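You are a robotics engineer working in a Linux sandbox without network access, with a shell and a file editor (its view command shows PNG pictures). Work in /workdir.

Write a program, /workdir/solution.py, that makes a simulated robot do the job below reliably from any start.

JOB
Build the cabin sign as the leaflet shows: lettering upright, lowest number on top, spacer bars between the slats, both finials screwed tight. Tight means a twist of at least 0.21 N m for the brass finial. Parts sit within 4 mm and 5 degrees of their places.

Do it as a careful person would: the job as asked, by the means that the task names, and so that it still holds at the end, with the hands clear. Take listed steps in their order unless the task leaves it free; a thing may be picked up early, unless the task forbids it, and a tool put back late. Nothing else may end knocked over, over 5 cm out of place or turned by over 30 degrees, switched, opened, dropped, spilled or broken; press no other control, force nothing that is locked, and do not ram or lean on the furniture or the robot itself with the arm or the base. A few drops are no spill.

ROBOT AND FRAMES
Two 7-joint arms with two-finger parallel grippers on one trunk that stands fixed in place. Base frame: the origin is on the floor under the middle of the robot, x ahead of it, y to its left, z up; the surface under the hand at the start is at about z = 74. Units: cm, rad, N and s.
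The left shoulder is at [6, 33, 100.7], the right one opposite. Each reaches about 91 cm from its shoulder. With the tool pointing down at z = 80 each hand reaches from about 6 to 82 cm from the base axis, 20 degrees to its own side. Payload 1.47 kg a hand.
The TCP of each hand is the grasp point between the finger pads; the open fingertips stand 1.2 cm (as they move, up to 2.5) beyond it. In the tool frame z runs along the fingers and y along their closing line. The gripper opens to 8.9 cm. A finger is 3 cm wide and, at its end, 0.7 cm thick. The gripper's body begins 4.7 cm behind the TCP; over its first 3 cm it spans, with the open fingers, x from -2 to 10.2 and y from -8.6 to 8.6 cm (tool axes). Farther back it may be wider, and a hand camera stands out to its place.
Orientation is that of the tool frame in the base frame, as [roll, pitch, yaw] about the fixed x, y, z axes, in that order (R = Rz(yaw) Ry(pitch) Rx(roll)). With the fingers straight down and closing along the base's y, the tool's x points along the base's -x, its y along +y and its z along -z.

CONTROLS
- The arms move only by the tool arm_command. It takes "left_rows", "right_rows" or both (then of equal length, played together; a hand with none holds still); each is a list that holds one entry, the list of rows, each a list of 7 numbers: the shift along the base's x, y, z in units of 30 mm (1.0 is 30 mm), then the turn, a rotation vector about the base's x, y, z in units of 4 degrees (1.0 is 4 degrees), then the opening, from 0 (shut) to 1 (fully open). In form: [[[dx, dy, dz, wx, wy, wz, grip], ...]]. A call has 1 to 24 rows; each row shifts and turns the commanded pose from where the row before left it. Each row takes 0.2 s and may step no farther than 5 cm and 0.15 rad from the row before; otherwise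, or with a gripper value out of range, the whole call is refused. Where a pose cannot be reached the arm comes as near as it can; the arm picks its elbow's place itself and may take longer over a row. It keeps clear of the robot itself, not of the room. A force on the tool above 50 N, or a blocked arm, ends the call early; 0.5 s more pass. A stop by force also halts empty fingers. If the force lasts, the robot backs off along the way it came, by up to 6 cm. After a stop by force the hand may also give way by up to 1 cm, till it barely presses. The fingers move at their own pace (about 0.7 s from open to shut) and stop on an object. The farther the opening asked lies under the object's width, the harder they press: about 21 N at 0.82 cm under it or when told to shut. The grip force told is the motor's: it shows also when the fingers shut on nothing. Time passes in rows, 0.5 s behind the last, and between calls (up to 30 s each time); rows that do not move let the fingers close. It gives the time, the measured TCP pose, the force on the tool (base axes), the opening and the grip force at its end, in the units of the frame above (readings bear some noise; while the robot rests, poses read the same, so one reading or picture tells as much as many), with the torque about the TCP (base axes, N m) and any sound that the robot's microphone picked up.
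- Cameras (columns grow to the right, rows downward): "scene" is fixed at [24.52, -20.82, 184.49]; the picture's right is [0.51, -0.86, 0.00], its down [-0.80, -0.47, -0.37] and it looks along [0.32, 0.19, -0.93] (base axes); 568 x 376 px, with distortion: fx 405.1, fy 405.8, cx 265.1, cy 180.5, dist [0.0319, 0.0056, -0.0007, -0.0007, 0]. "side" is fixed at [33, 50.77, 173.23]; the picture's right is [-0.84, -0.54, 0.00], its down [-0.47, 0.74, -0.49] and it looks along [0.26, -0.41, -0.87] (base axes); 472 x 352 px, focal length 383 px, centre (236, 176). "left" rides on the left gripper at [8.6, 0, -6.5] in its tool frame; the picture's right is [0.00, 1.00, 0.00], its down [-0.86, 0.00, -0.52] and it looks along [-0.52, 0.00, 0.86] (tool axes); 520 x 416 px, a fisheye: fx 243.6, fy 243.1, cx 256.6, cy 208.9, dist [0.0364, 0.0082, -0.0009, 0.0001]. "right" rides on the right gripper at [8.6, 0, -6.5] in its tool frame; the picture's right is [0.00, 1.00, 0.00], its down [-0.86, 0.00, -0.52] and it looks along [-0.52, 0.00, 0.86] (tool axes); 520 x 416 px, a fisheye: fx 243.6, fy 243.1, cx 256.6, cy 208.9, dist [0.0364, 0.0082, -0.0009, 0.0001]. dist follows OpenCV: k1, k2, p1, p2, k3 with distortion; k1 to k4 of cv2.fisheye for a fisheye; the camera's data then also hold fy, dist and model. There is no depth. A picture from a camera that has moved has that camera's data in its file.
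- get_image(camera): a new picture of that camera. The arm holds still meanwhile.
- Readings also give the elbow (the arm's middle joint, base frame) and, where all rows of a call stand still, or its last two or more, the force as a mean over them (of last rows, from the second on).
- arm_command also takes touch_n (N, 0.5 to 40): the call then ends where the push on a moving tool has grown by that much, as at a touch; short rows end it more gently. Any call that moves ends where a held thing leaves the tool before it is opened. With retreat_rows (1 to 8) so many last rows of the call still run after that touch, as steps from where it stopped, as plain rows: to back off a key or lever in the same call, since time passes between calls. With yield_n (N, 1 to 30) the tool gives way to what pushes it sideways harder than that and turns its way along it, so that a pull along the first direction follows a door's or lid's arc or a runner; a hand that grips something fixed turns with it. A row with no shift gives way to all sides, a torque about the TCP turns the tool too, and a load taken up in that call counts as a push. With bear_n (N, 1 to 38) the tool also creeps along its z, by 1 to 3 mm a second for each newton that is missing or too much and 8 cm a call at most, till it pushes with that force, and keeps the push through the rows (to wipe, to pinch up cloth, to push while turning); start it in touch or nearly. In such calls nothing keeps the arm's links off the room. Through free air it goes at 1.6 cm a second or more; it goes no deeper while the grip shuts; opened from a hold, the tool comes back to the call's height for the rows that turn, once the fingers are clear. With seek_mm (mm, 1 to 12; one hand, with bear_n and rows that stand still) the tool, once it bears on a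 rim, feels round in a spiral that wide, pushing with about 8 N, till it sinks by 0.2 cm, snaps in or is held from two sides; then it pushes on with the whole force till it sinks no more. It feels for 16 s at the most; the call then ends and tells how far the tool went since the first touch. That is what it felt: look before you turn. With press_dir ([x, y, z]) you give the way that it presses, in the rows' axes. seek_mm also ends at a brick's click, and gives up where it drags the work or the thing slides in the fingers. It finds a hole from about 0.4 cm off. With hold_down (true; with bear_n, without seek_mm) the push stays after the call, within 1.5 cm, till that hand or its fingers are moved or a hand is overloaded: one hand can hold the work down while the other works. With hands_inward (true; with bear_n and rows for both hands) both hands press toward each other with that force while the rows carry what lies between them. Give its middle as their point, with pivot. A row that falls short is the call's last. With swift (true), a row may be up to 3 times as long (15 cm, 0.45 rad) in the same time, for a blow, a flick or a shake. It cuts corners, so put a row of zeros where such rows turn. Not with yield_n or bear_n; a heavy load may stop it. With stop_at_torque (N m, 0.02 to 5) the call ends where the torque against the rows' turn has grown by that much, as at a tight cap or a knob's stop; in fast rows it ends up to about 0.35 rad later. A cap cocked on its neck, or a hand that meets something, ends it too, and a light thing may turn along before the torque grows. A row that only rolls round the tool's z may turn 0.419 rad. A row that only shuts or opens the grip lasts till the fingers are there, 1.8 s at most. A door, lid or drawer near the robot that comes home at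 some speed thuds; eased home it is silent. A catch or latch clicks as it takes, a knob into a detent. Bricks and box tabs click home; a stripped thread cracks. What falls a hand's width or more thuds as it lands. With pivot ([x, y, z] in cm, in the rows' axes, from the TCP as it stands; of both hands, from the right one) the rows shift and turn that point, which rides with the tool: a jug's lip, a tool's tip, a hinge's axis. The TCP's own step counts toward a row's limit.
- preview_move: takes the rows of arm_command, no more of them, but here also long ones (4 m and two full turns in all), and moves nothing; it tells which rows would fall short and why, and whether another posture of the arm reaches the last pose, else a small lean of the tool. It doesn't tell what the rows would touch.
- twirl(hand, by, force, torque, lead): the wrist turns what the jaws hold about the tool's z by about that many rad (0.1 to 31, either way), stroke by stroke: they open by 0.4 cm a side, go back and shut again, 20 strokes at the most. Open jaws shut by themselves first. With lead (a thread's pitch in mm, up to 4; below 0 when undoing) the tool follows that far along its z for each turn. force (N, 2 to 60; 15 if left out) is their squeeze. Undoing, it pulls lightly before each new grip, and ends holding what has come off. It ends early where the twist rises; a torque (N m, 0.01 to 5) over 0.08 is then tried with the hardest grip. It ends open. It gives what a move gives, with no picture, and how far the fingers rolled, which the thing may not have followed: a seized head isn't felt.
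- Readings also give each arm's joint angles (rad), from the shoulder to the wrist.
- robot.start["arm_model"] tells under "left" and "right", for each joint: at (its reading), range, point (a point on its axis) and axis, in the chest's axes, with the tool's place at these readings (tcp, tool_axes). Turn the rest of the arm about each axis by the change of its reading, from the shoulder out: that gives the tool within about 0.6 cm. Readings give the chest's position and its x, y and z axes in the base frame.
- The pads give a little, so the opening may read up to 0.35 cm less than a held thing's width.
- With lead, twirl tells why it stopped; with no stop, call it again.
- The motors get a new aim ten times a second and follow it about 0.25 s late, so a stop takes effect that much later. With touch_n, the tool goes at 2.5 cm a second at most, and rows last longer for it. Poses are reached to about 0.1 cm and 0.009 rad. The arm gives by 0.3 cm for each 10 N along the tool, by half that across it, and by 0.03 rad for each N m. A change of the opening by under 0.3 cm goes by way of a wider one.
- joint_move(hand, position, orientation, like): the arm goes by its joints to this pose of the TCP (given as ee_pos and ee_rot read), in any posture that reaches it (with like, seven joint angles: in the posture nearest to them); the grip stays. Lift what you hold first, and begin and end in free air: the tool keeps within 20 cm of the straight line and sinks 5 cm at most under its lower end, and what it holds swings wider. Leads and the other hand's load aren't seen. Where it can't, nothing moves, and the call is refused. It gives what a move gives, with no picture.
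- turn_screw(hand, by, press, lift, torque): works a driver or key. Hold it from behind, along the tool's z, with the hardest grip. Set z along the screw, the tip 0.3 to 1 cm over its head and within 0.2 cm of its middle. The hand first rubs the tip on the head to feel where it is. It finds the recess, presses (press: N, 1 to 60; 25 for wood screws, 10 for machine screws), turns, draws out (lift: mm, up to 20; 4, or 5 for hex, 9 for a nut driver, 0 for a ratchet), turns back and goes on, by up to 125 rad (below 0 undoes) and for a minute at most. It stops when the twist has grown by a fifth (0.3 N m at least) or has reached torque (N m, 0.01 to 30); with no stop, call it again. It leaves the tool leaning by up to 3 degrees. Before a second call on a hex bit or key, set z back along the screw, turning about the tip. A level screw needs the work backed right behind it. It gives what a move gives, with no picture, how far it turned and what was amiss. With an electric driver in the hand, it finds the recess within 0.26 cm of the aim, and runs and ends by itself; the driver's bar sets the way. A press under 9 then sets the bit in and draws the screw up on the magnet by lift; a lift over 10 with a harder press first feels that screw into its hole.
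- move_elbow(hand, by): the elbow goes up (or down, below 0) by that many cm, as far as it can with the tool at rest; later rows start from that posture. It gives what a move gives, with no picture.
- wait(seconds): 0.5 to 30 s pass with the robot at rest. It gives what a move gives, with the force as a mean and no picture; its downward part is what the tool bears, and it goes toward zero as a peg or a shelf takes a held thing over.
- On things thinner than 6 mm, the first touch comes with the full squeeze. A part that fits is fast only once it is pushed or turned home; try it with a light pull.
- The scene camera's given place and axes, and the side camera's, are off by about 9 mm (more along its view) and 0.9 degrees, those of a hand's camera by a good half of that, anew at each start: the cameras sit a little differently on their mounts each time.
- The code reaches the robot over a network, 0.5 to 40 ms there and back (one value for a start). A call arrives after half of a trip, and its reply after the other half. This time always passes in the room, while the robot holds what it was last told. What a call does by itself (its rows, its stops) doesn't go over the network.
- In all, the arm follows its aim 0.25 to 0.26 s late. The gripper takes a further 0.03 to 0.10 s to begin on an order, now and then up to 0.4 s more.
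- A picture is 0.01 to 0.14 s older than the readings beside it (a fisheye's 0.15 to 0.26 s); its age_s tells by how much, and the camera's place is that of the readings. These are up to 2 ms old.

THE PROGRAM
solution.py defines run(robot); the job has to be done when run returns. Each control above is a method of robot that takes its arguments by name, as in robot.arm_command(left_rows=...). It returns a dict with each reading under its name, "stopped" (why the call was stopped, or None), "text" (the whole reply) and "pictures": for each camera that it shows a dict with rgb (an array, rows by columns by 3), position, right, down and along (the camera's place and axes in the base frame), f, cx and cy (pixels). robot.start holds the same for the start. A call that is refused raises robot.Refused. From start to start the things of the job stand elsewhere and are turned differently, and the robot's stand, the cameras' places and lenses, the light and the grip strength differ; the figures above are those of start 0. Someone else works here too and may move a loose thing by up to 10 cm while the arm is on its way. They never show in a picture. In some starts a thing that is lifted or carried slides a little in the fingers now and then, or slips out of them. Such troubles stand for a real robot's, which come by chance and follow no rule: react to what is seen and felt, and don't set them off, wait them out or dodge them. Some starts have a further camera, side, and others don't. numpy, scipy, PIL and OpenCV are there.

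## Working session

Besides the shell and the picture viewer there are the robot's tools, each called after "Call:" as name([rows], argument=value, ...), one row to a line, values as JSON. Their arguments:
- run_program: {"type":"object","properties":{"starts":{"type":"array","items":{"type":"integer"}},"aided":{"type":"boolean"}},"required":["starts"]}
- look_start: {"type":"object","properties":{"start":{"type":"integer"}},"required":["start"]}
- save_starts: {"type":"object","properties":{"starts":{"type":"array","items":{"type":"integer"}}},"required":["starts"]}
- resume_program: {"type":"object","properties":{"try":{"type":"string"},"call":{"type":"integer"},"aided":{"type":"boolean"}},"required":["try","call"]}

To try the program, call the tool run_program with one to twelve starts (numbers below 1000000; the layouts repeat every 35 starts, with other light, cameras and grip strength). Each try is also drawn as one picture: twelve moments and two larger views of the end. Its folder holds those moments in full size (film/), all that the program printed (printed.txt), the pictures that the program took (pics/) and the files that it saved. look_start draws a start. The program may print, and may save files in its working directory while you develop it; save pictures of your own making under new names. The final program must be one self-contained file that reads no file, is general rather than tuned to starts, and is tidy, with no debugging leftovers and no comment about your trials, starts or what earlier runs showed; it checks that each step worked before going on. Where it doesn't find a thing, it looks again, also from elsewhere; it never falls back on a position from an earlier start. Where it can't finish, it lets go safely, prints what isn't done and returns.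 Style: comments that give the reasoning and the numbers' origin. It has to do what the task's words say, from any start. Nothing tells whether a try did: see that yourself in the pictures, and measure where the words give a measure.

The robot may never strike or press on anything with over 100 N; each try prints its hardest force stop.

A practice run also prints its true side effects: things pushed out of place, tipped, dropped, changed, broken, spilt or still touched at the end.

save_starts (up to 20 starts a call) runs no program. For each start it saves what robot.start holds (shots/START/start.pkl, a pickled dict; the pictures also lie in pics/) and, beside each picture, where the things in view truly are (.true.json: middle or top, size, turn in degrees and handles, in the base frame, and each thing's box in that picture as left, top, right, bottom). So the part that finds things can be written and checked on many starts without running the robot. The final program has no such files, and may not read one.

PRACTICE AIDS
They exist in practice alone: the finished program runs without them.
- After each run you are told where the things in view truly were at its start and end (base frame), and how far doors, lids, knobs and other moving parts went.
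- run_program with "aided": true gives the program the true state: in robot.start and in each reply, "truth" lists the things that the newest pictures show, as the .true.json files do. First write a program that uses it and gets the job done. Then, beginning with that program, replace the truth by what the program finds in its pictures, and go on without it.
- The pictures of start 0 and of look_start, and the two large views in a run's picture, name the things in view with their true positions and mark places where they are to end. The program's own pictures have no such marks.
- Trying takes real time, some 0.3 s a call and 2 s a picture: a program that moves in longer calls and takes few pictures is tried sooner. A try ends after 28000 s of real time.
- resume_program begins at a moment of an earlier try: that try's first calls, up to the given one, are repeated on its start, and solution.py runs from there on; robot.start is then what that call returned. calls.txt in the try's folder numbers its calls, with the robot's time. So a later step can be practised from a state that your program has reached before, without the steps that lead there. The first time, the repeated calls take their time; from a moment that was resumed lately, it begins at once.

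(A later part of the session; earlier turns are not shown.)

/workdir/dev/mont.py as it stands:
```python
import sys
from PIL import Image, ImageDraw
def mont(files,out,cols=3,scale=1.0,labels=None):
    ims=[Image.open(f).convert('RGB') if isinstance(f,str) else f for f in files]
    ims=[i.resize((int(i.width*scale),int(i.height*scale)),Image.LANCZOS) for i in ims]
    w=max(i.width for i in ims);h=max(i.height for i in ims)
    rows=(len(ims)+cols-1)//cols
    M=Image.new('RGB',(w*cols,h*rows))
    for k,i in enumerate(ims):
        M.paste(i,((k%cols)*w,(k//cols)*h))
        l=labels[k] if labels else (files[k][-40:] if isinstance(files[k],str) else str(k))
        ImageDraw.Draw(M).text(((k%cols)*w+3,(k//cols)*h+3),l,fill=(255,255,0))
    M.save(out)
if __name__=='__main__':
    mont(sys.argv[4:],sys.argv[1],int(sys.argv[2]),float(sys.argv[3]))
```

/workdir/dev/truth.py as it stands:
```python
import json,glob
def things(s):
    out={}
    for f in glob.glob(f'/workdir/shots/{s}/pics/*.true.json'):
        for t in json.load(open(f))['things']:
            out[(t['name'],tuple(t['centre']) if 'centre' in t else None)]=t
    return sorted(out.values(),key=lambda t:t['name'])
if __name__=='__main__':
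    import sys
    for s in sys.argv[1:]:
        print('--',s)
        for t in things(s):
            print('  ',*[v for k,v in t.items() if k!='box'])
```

View /workdir/tmp/a.png

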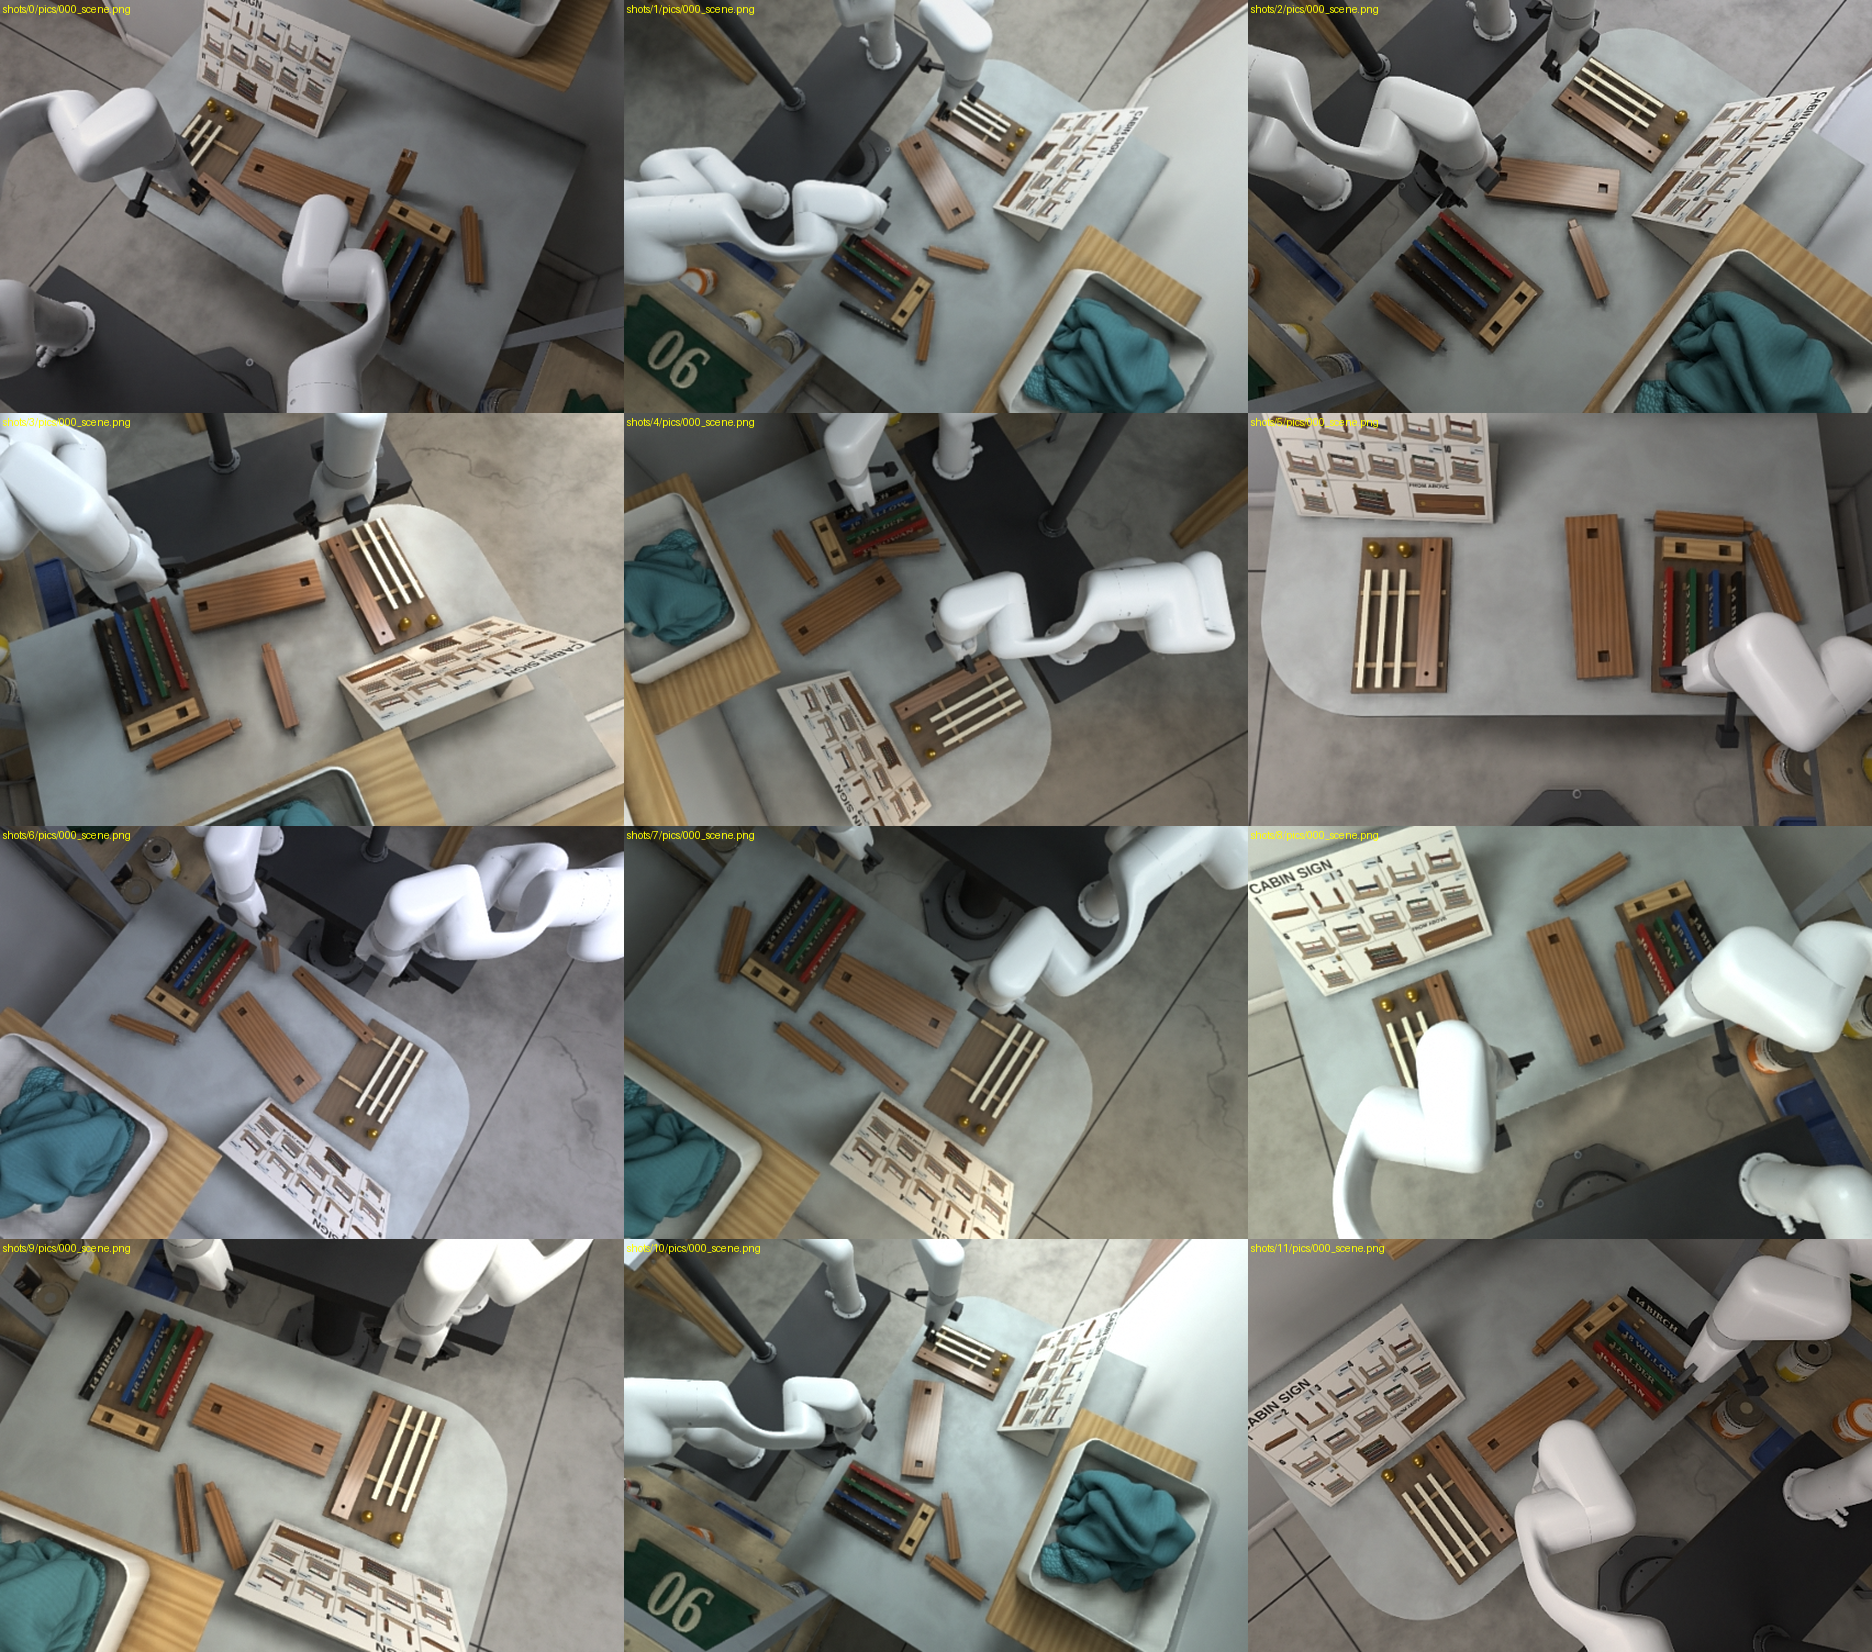

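View /workdir/tmp/b.png

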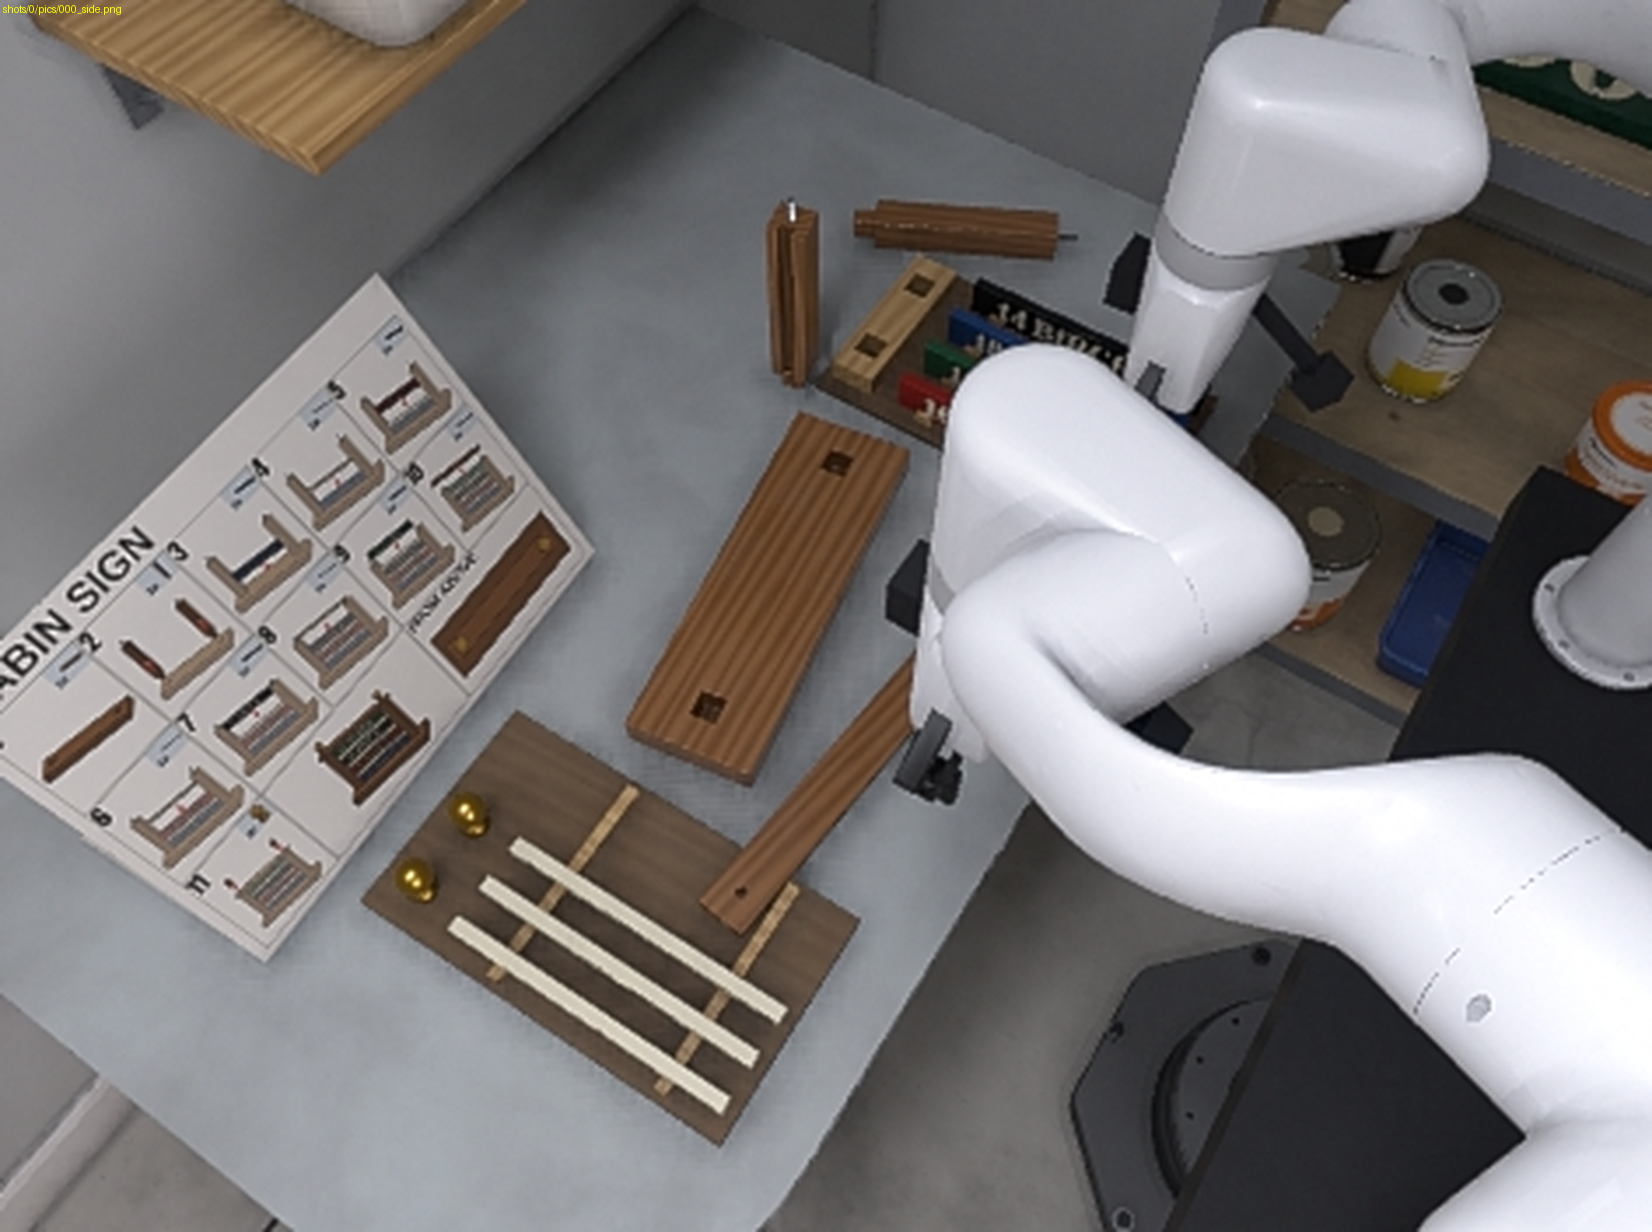

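```bash
cd /workdir; python3 dev/mont.py tmp/a.png 3 1.1 shots/{12,13,14,15,16,17,18,19,20,21,22,23}/pics/000_scene.png
python3 dev/mont.py tmp/b.png 3 1.1 shots/{24,25,26,27,28,29,30,31,32,33,34}/pics/000_scene.png
cat > tmp/t.py <<'E'
import sys,pickle; sys.path.insert(0,'dev')
from truth import things
for s in range(35):
    T=things(s)
    def f(n): return ' | '.join('%.0f,%.0f,%.1f y%d t%d'%(*t['centre'],t['yaw'],t['tilt']) for t in T if t['name']==n)
    print(s,'PL',f('sign plinth'),' POST',f('grooved post'),' RAIL',f('top rail'),' BLK',f('black name slat'), ' LF', f('cabin sign leaflet'))
names=set(t['name']+str(t['size']) for s in range(35) for t in things(s)); print(names)
E
python3 tmp/t.py
```

```text
0 PL 67,4,75.8 y-80 t0  POST 79,-17,85.3 y101 t0 | 74,-42,75.7 y-62 t90  RAIL 53,14,75.1 y85 t2  BLK 57,-34,76.6 y-180 t0  LF 
1 PL 48,5,75.8 y-25 t0  POST 68,-13,75.7 y-70 t90 | 73,-37,75.8 y26 t90  RAIL 50,23,76.2 y-179 t0  BLK 58,-44,75.8 y-171 t0  LF 
2 PL 51,6,75.8 y33 t0  POST 47,-43,75.7 y95 t90 | 71,-4,75.7 y61 t90  RAIL 52,28,76.2 y-177 t0  BLK 47,-33,76.6 y180 t0  LF 
3 PL 32,-7,75.8 y-98 t0  POST 60,-32,75.7 y3 t90 | 56,-10,75.7 y86 t90  RAIL 41,18,76.2 y-179 t0  BLK 36,-44,76.6 y-179 t0  LF 69,25,87.3 y-91 t0
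4 PL 57,-6,75.8 y-173 t0  POST 32,-13,76.2 y-110 t92 | 63,-27,75.7 y9 t90  RAIL 42,28,76.2 y-180 t0  BLK 35,-32,76.6 y177 t0  LF 72,33,87.3 y-85 t0
5 PL 64,-2,75.8 y3 t0  POST 80,-23,75.7 y175 t90 | 66,-38,75.7 y-74 t90  RAIL 61,32,76.2 y-180 t0  BLK 56,-29,76.6 y176 t0  LF 
6 PL 63,8,75.8 y73 t0  POST 42,-5,85.3 y-86 t0 | 79,-25,75.7 y-165 t90  RAIL 42,17,75.5 y-102 t3  BLK 52,-30,76.6 y-180 t0  LF 
7 PL 60,1,75.8 y-83 t0  POST 83,-10,75.7 y-1 t90 | 71,-42,76.1 y-67 t90  RAIL 76,2,74.6 y86 t0  BLK 57,-35,76.6 y-180 t0  LF 
8 PL 61,-10,75.8 y-1 t0  POST 86,-26,75.7 y12 t90 | 57,-23,75.7 y-99 t90  RAIL 60,19,76.2 y-179 t0  BLK 57,-45,76.6 y-180 t0  LF 
9 PL 58,-1,75.8 y-91 t0  POST 83,-1,75.7 y134 t90 | 83,-11,75.7 y-149 t90  RAIL 56,23,76.2 y178 t0  BLK 55,-45,75.8 y178 t0  LF 
10 PL 55,3,75.8 y-68 t0  POST 87,-34,75.7 y85 t90 | 78,-22,75.7 y37 t90  RAIL 55,28,76.2 y-180 t0  BLK 52,-35,76.6 y-180 t0  LF 86,36,87.3 y-89 t0
11 PL 65,4,75.8 y-92 t0  POST 54,-8,75.7 y3 t90 | 79,-19,75.7 y4 t90  RAIL 61,28,76.2 y178 t0  BLK 63,-41,75.8 y5 t0  LF 
12 PL 67,7,75.8 y82 t0  POST 81,9,75.7 y28 t90 | 66,-34,76.2 y81 t90  RAIL 62,55,74.6 y167 t0  BLK 58,-29,76.6 y-177 t0  LF 
13 PL 69,7,75.8 y5 t0  POST 61,-10,76.1 y99 t90 | 76,-22,76.1 y-170 t90  RAIL 56,34,76.2 y-179 t0  BLK 57,-35,74.6 y3 t90  LF 86,41,87.3 y-87 t0
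14 PL 70,11,75.8 y-4 t0  POST 76,-9,75.7 y-127 t90 | 77,0,75.7 y-117 t90  RAIL 55,38,76.2 y177 t0  BLK 52,-25,76.6 y-180 t0  LF 85,46,87.3 y-88 t0
15 PL 57,-0,75.8 y-92 t0  POST 78,-39,76.1 y-38 t90 | 75,-18,75.7 y-159 t90  RAIL 44,10,75.6 y-97 t4  BLK 51,-45,75.8 y-177 t0  LF 
16 PL 65,6,75.8 y179 t0  POST 53,-41,75.7 y-126 t90 | 53,-43,79.1 y-126 t90  RAIL 52,23,75.1 y-22 t3  BLK 52,-30,76.6 y-180 t0  LF 
17 PL 50,10,75.8 y15 t0  POST 56,-9,76.1 y-69 t88 | 50,-38,76.1 y125 t88  RAIL 46,34,76.2 y-7 t0  BLK 45,-29,76.6 y178 t0  LF 81,41,87.3 y-90 t0
18 PL 48,4,75.8 y-1 t0  POST 28,-12,75.7 y61 t90 | 58,-33,76.1 y180 t90  RAIL 42,28,76.2 y175 t0  BLK 37,-35,76.6 y-180 t0  LF 71,36,87.3 y-88 t0
19 PL 53,-8,75.8 y54 t0  POST 67,-52,75.7 y-111 t90 | 68,-22,75.7 y68 t90  RAIL 54,18,76.2 y173 t0  BLK 49,-49,76.4 y-150 t5  LF 
20 PL 41,-6,75.8 y-103 t0  POST 41,-50,76.1 y80 t90 | 63,-12,75.7 y166 t90  RAIL 56,-2,74.6 y88 t0  BLK 37,-45,76.6 y180 t0  LF 71,24,87.3 y-90 t0
21 PL 70,8,75.8 y-86 t0  POST 67,-38,75.7 y110 t90 | 84,-10,76.2 y109 t93  RAIL 61,33,76.2 y178 t0  BLK 57,-30,76.6 y-180 t0  LF 
22 PL 50,4,75.8 y81 t0  POST 77,-15,75.7 y-148 t90 | 82,-41,75.7 y163 t90  RAIL 61,29,76.2 y174 t0  BLK 55,-34,76.6 y178 t0  LF 
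23 PL 52,9,75.8 y20 t0  POST 60,-36,76.1 y111 t90 | 72,-0,75.7 y-41 t90  RAIL 51,34,76.2 y-180 t0  BLK 41,-34,74.6 y179 t90  LF 
24 PL 59,4,75.8 y-155 t0  POST 58,-40,76.2 y81 t90 | 81,-12,75.7 y-142 t90  RAIL 62,28,76.2 y177 t0  BLK 57,-35,76.6 y180 t0  LF 
25 PL 51,-8,75.8 y-146 t0  POST 36,-56,75.7 y-38 t90 | 47,-48,85.3 y110 t0  RAIL 53,13,76.1 y8 t22  BLK 46,-44,76.6 y175 t0  LF 
26 PL 58,14,75.8 y-16 t0  POST 56,-4,75.7 y71 t90 | 83,-8,75.7 y-119 t90  RAIL 60,33,76.2 y-175 t0  BLK 51,-34,76.4 y-147 t5  LF 90,38,87.3 y-88 t0
27 PL 34,-3,75.8 y-99 t0  POST 65,-49,75.7 y-56 t90 | 63,-11,75.7 y-135 t90  RAIL 47,41,74.6 y2 t0  BLK 40,-44,75.8 y0 t0  LF 76,28,87.3 y-94 t0
28 PL 40,7,75.8 y171 t0  POST 46,-9,75.7 y68 t90 | 32,-42,76.1 y111 t90  RAIL 42,28,76.2 y-174 t0  BLK 36,-34,76.6 y173 t0  LF 71,32,87.3 y-92 t0
29 PL 59,0,75.8 y-48 t0  POST 65,-42,76.1 y68 t90 | 84,-32,75.7 y-156 t90  RAIL 63,28,76.2 y-175 t0  BLK 57,-35,76.6 y-180 t0  LF 
30 PL 55,9,75.8 y63 t0  POST 72,-34,85.3 y8 t0 | 79,-32,76.1 y169 t90  RAIL 62,33,76.2 y-178 t0  BLK 53,-36,74.6 y169 t90  LF 
31 PL 48,7,75.8 y-171 t0  POST 42,-14,75.7 y38 t90 | 70,-23,75.7 y20 t90  RAIL 51,23,76.2 y175 t0  BLK 45,-40,76.6 y174 t0  LF 
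32 PL 61,7,75.8 y-160 t0  POST 48,-13,75.7 y105 t90 | 54,-43,76.2 y129 t88  RAIL 62,28,76.2 y-176 t0  BLK 57,-35,76.6 y-180 t0  LF 
33 PL 68,15,75.8 y68 t0  POST 82,-27,75.7 y-27 t90 | 52,-5,76.1 y79 t89  RAIL 61,38,76.2 y-180 t0  BLK 61,-30,76.4 y-39 t4  LF 
34 PL 46,7,75.8 y79 t0  POST 76,-4,85.3 y157 t0 | 73,5,75.7 y-114 t90  RAIL 55,34,76.2 y178 t0  BLK 58,-36,75.0 y170 t96  LF 86,39,87.3 y-86 t0
{'red name slat[24.3, 1.2, 3.6]', 'slat board[19.0, 33.0, 3.0]', 'black name slat[24.3, 1.2, 3.6]', 'sign plinth[34.0, 11.0, 3.6]', 'grooved post[3.4, 3.4, 22.6]', 'spacer board[19.0, 33.0, 1.6]', 'cabin sign leaflet[42.0, 19.3, 26.5]', 'brass finial[2.9, 2.9, 4.2]', 'spacer bar[24.3, 1.2, 1.2]', 'blue name slat[24.3, 1.2, 3.6]', 'top rail[31.0, 4.2, 1.2]', 'green name slat[24.3, 1.2, 3.6]'}
```

View /workdir/tmp/a.png

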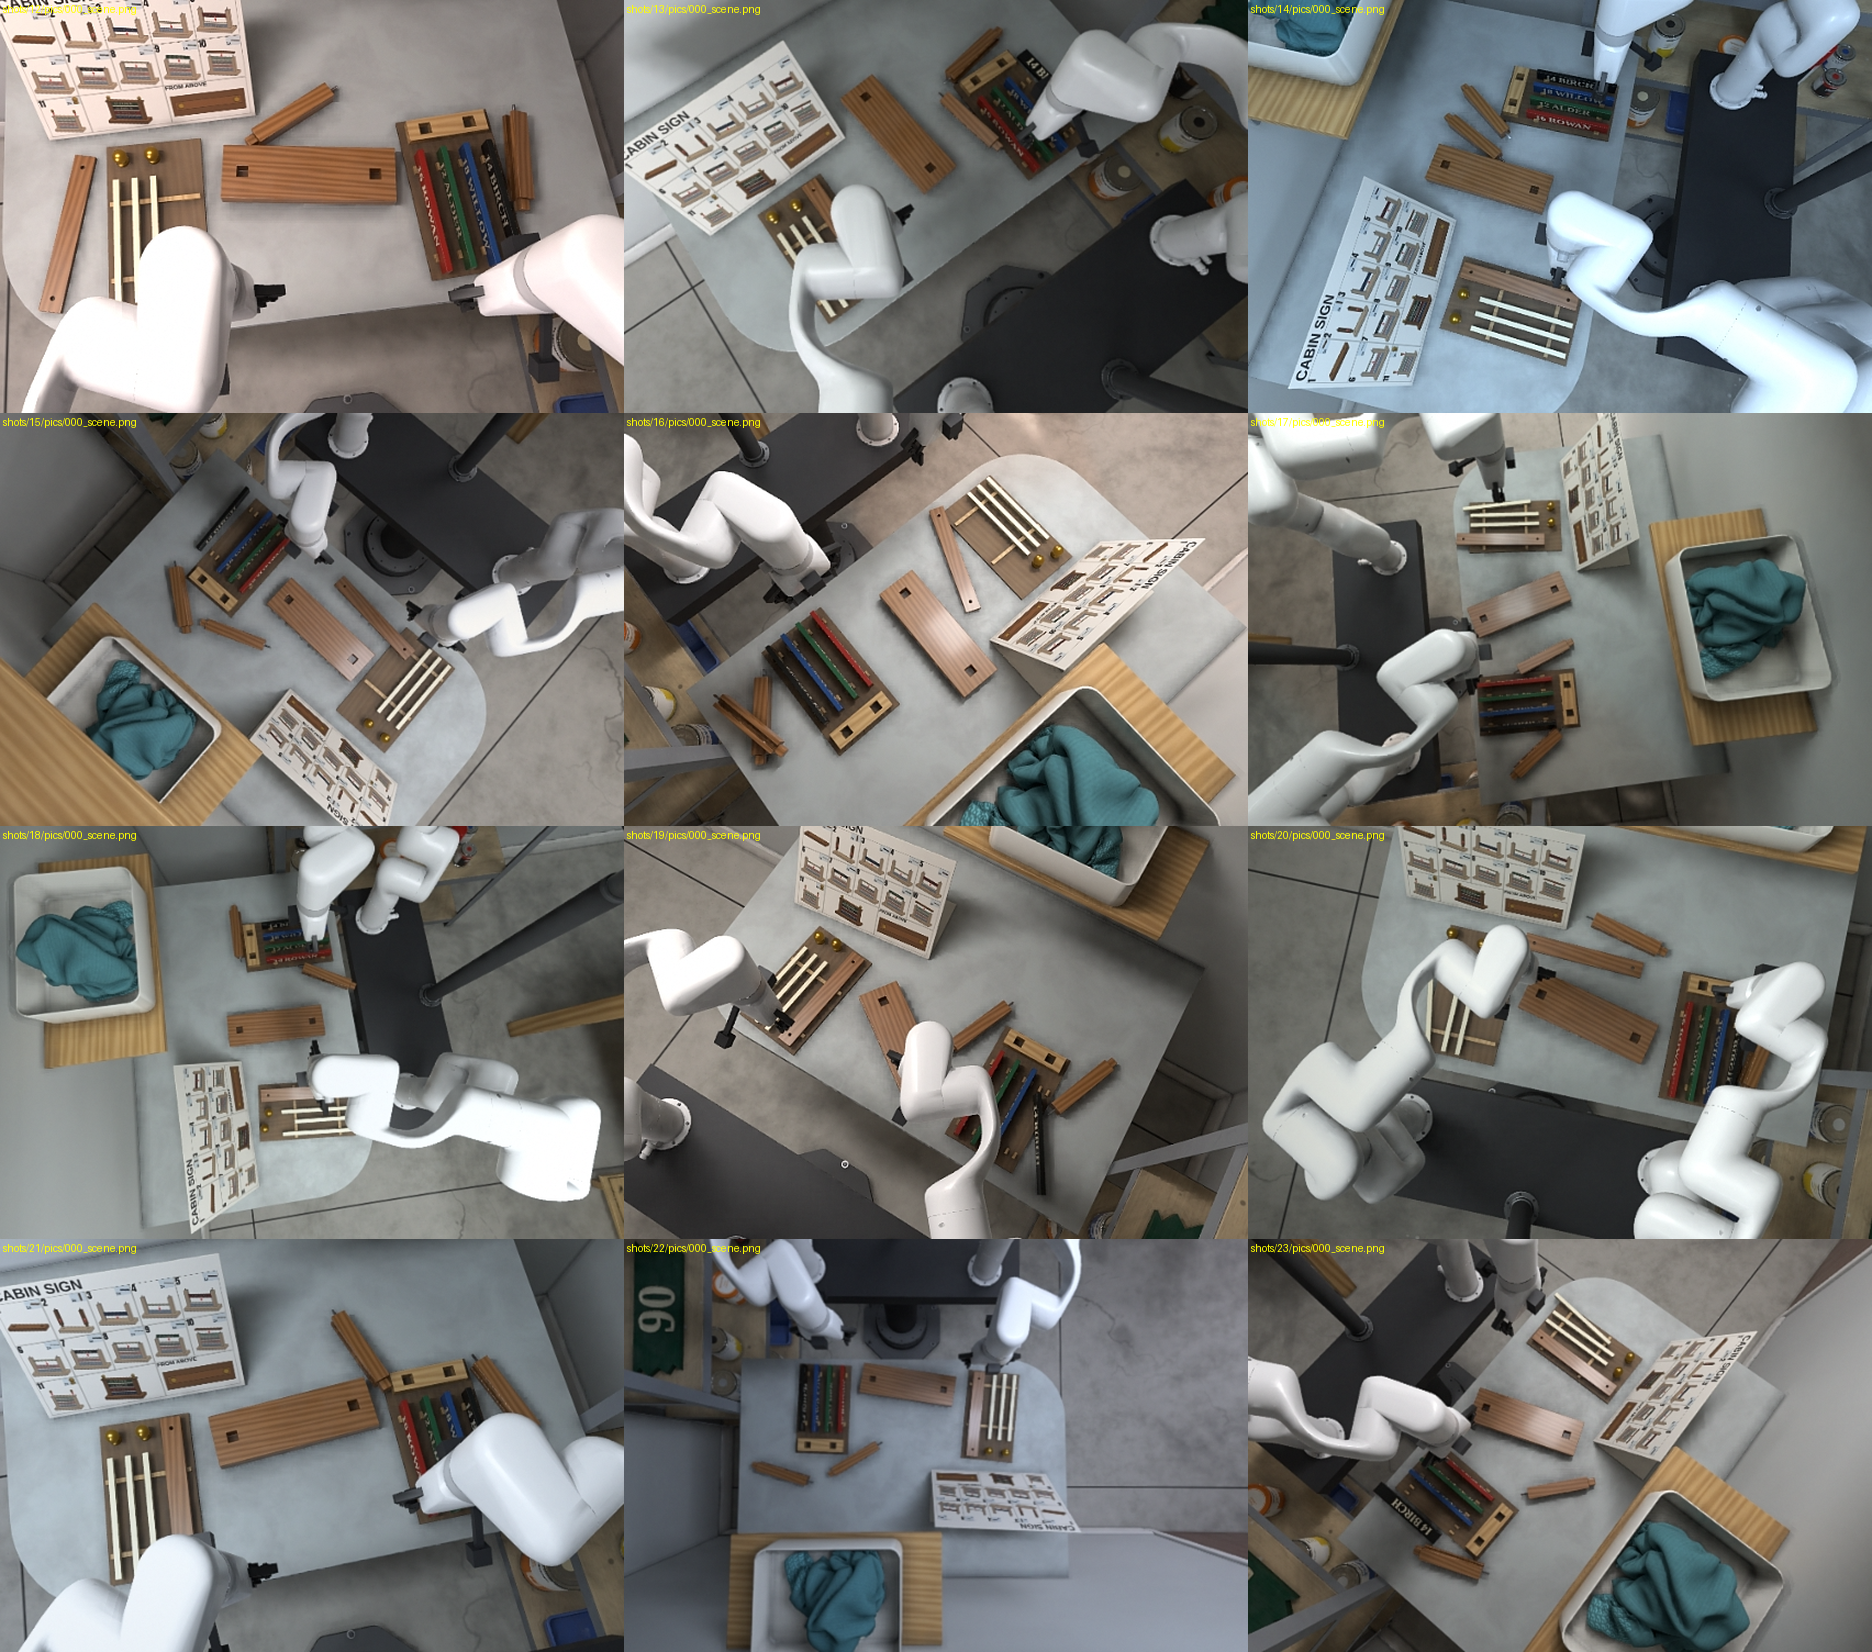

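View /workdir/tmp/b.png

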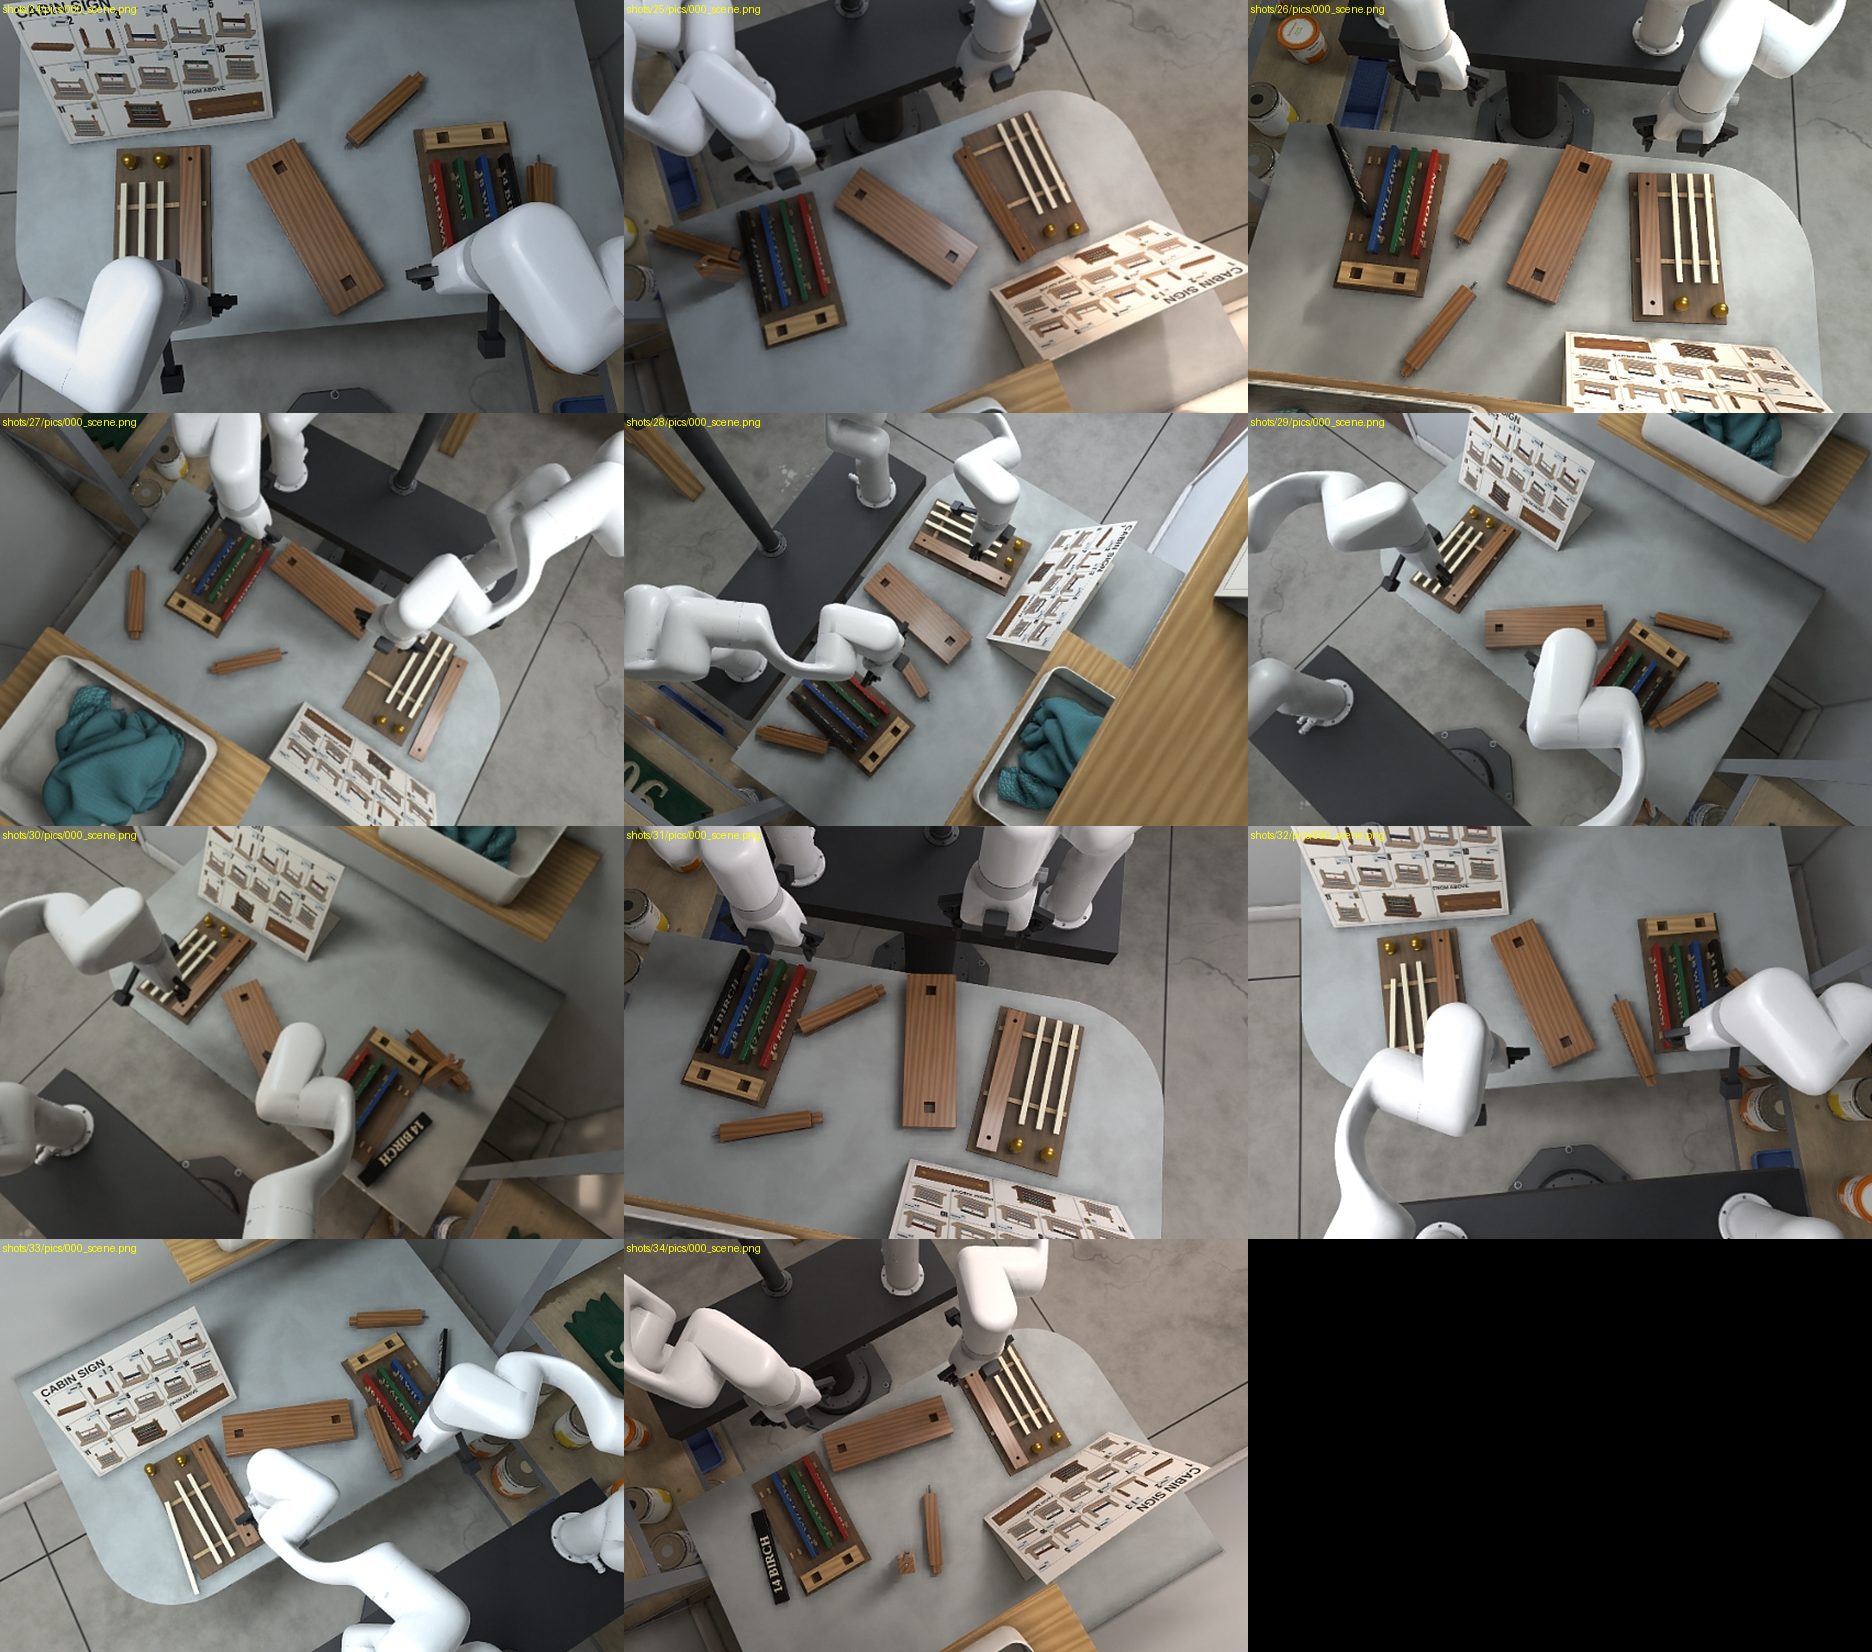

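```bash
cd /workdir; cat > dev/base.py <<'E'
import numpy as np, pickle, time, os
from scipy.spatial.transform import Rotation as Rot
def unit(v):
    v=np.asarray(v,float); return v/np.linalg.norm(v)
def frame(z,x):
    z=unit(z); x=np.asarray(x,float); x=unit(x-z*(x@z)); return np.column_stack([x,np.cross(z,x),z])
class Arm:
    def __init__(s,robot,side):
        s.r=robot; s.side=side; s.read(robot.start); s.p,s.R=s.mp.copy(),s.mR.copy(); s.g=1.0; s.n=0
    def read(s,d):
        s.d=d; s.mp=np.array(d[s.side+'_ee_pos']); s.mR=Rot.from_euler('xyz',d[s.side+'_ee_rot']).as_matrix()
    def move(s,p=None,R=None,g=None,v=4.0,w=0.14,still=0,**kw):
        p=s.p if p is None else np.asarray(p,float); R=s.R if R is None else R
        if g is not None: s.g=g
        dp=p-s.p; rv=Rot.from_matrix(R@s.R.T).as_rotvec()
        n=max(1,int(np.ceil(max(np.linalg.norm(dp)/v,np.linalg.norm(rv)/w))))
        rows=[[*(dp/n/3),*(np.degrees(rv)/n/4),s.g]]*n+[[0]*6+[s.g]]*still
        rows=[[float(a) for a in r] for r in rows]
        for i in range(0,len(rows),24):
            d=s.r.arm_command(**{s.side+'_rows':[rows[i:i+24]]},**kw); s.read(d)
            if d['stopped']:
                print('STOP',d['stopped']); s.p,s.R=s.mp.copy(),s.mR.copy(); return d
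        s.p,s.R=p,R
        return d
    def err(s):
        return np.round(s.mp-s.p,2),np.round(Rot.from_matrix(s.mR@s.R.T).as_rotvec(),3)
    def pic(s,name):
        t=time.time(); d=s.r.get_image(camera=s.side); pickle.dump(d,open(name+'.pkl','wb'))
        return d
    def lookat(s,tgt,dirv,dist,xdir):
        # camera along dirv
        a=unit(dirv); C=frame(a,xdir)
        R=C@Rot.from_euler('y',np.arctan2(.517,.856)).as_matrix()
        return s.move(np.asarray(tgt)-a*dist-R@[8.6,0,-6.5],R)
E
cat dev/base.py > solution.py; cat >> solution.py <<'E'
def run(robot):
    print(os.getcwd(), [a for a in dir(robot) if a[0]!='_'])
    print(robot.start.get('truth'))
    L=Arm(robot,'left');R=Arm(robot,'right')
    D=frame([0,0,-1],[-1,0,0])
    t=time.time(); d=L.move([40,25,100],D); print(time.time()-t,d['text'],d['pictures'].keys(),L.err())
    for k,(y,z) in enumerate([(35,91),(15,91),(35,83),(15,83),(27,80)]):
        L.lookat([59+(z-74)*.5,y,z],[1,0,-.9],19,[0,0,1]); print(L.err()); L.pic('leaf%d'%k)
    L.move([45,25,100],D)
    L.move([50,27,84],D); L.pic('fin')
    L.move([32,20,84],D); L.pic('rail')
    L.move([40,30,100],D)
    R.move([32,-20,95],D)
    R.move([27,-20,82],D); R.pic('hole'); print(R.err())
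    R.move([32,-7,95],D); R.pic('plinth')
    R.move([53,-10,88],D); R.pic('post1')
    R.move([56,-32,86],D); R.pic('post2')
    R.move([36,-37,95],D); R.pic('slats')
    t=time.time();d=robot.preview_move(right_rows=[[[20,0,0,0,0,0,1]]]); print(time.time()-t,d)
    d=robot.preview_move(right_rows=[[[0,0,0,0,0,30,1],[0,0,0,0,0,30,1]]]); print(d)
    d=robot.preview_move(right_rows=[[[0,0,0,0,0,-10,1],[0,0,0,0,0,-30,1]]]); print(d)
E
```

```text
(no output)
```

Call:
run_program(starts=[3], aided=true)

```text
start 3: the program ran to its end; ended at 34 s after 31 calls; force stops 1, the hardest at 50 N; side effects: none; picture: runs/003_start3/film.png
truly, at the start (base frame, cm): sign plinth middle [32.4, -6.9, 75.8], turned -98.0 degrees; grooved post middle [60.4, -32.1, 75.7], turned 3.0 degrees; grooved post middle [56.3, -9.6, 75.7], turned 86.0 degrees; blue name slat middle [36.2, -39.4, 76.6], turned -179.0 degrees; spacer bar middle [36.9, 31.2, 76.2], turned -179.0 degrees; red name slat middle [36.0, -30.2, 76.6], turned -179.0 degrees; spacer bar middle [36.9, 27.6, 76.2], turned -179.0 degrees; black name slat middle [36.3, -44.0, 76.6], turned -179.0 degrees; spacer bar middle [37.0, 24.0, 76.2], turned -179.0 degrees; green name slat middle [36.1, -34.8, 76.6], turned -179.0 degrees; top rail middle [40.6, 18.2, 76.2], turned -179.0 degrees; brass finial middle [55.2, 30.7, 76.9], turned 119.0 degrees; brass finial middle [53.5, 24.2, 76.9], turned 91.0 degrees; slat board middle [39.6, -37.0, 75.5], turned -89.0 degrees; spacer board middle [40.5, 24.0, 74.8], turned -89.0 degrees; cabin sign leaflet middle [68.7, 24.8, 87.3], turned -91.0 degrees
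truly, at the end (base frame, cm): sign plinth middle [32.4, -6.9, 75.8], turned -98.0 degrees; grooved post middle [60.4, -32.1, 75.7], turned 3.0 degrees; grooved post middle [56.3, -9.6, 75.7], turned 86.0 degrees; blue name slat middle [36.2, -39.4, 76.6], turned -179.0 degrees; spacer bar middle [36.9, 31.2, 76.2], turned -179.0 degrees; red name slat middle [36.0, -30.2, 76.6], turned -179.0 degrees; spacer bar middle [36.9, 27.6, 76.2], turned -179.0 degrees; black name slat middle [36.3, -44.0, 76.6], turned -179.0 degrees; spacer bar middle [36.1, 21.7, 76.2], turned 180.0 degrees; green name slat middle [36.1, -34.8, 76.6], turned -179.0 degrees; top rail middle [40.6, 18.2, 76.2], turned -179.0 degrees; brass finial middle [55.2, 30.7, 76.9], turned 119.0 degrees; brass finial middle [53.5, 24.2, 76.9], turned 91.0 degrees; slat board middle [39.6, -37.0, 75.5], turned -89.0 degrees; spacer board middle [40.5, 24.0, 74.8], turned -89.0 degrees; cabin sign leaflet middle [68.7, 24.8, 87.3], turned -91.0 degrees
 'yaw': -89.0, 'tilt': 0, 'foot_top_z': [74.0, 75.6]}, {'name': 'cabin sign leaflet', 'centre': [68.7, 24.8, 87.3], 'size': [42.0, 19.3, 26.5], 'yaw': -91.0, 'tilt': 0, 'foot_top_z': [74.0, 100.5]}], 'pictures': {}}
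{'stopped': None, 'text': 'every row is in reach', 'every row is in reach': '', 'truth': [{'name': 'sign plinth', 'centre': [32.4, -6.9, 75.8], 'size': [34.0, 11.0, 3.6], 'yaw': -98.0, 'tilt': 0, 'foot_top_z': [74.0, 77.6]}, {'name': 'grooved post', 'centre': [60.4, -32.1, 75.7], 'size': [3.4, 3.4, 22.6], 'yaw': 3.0, 'tilt': 90, 'foot_top_z': [74.0, 77.4]}, {'name': 'grooved post', 'centre': [56.3, -9.6, 75.7], 'size': [3.4, 3.4, 22.6], 'yaw': 86.0, 'tilt': 90, 'foot_top_z': [74.0, 77.4]}, {'name': 'blue name slat', 'centre': [36.2, -39.4, 76.6], 'size': [24.3, 1.2, 3.6], 'yaw': -179.0, 'tilt': 0, 'foot_top_z': [74.8, 78.4]}, {'name': 'spacer bar', 'centre': [36.9, 31.2, 76.2], 'size': [24.3, 1.2, 1.2], 'yaw': -179.0, 'tilt': 0, 'foot_top_z': [75.6, 76.8]}, {'name': 'red name slat', 'centre': [36.0, -30.2, 76.6], 'size': [24.3, 1.2, 3.6], 'yaw': -179.0, 'tilt': 0, 'foot_top_z': [74.8, 78.4]}, {'name': 'spacer bar', 'centre': [36.9, 27.6, 76.2], 'size': [24.3, 1.2, 1.2], 'yaw': -179.0, 'tilt': 0, 'foot_top_z': [75.6, 76.8]}, {'name': 'black name slat', 'centre': [36.3, -44.0, 76.6], 'size': [24.3, 1.2, 3.6], 'yaw': -179.0, 'tilt': 0, 'foot_top_z': [74.8, 78.4]}, {'name': 'spacer bar', 'centre': [36.1, 21.7, 76.2], 'size': [24.3, 1.2, 1.2], 'yaw': 180.0, 'tilt': 0, 'foot_top_z': [75.6, 76.8]}, {'name': 'green name slat', 'centre': [36.1, -34.8, 76.6], 'size': [24.3, 1.2, 3.6], 'yaw': -179.0, 'tilt': 0, 'foot_top_z': [74.8, 78.4]}, {'name': 'top rail', 'centre': [40.6, 18.2, 76.2], 'size': [31.0, 4.2, 1.2], 'yaw': -179.0, 'tilt': 0, 'foot_top_z': [75.6, 76.8]}, {'name': 'brass finial', 'centre': [55.2, 30.7, 76.9], 'size': [2.9, 2.9, 4.2], 'yaw': 119.0, 'tilt': 0, 'foot_top_z': [74.8, 79.0]}, {'name': 'brass finial', 'centre': [53.5, 24.2, 76.9], 'size': [2.9, 2.9, 4.2], 'yaw':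 91.0, 'tilt': 0, 'foot_top_z': [74.8, 79.0]}, {'name': 'slat board', 'centre': [39.6, -37.0, 75.5], 'size': [19.0, 33.0, 3.0], 'yaw': -89.0, 'tilt': 0, 'foot_top_z': [74.0, 77.0]}, {'name': 'spacer board', 'centre': [40.5, 24.0, 74.8], 'size': [19.0, 33.0, 1.6], 'yaw': -89.0, 'tilt': 0, 'foot_top_z': [74.0, 75.6]}, {'name': 'cabin sign leaflet', 'centre': [68.7, 24.8, 87.3], 'size': [42.0, 19.3, 26.5], 'yaw': -91.0, 'tilt': 0, 'foot_top_z': [74.0, 100.5]}], 'pictures': {}}
```

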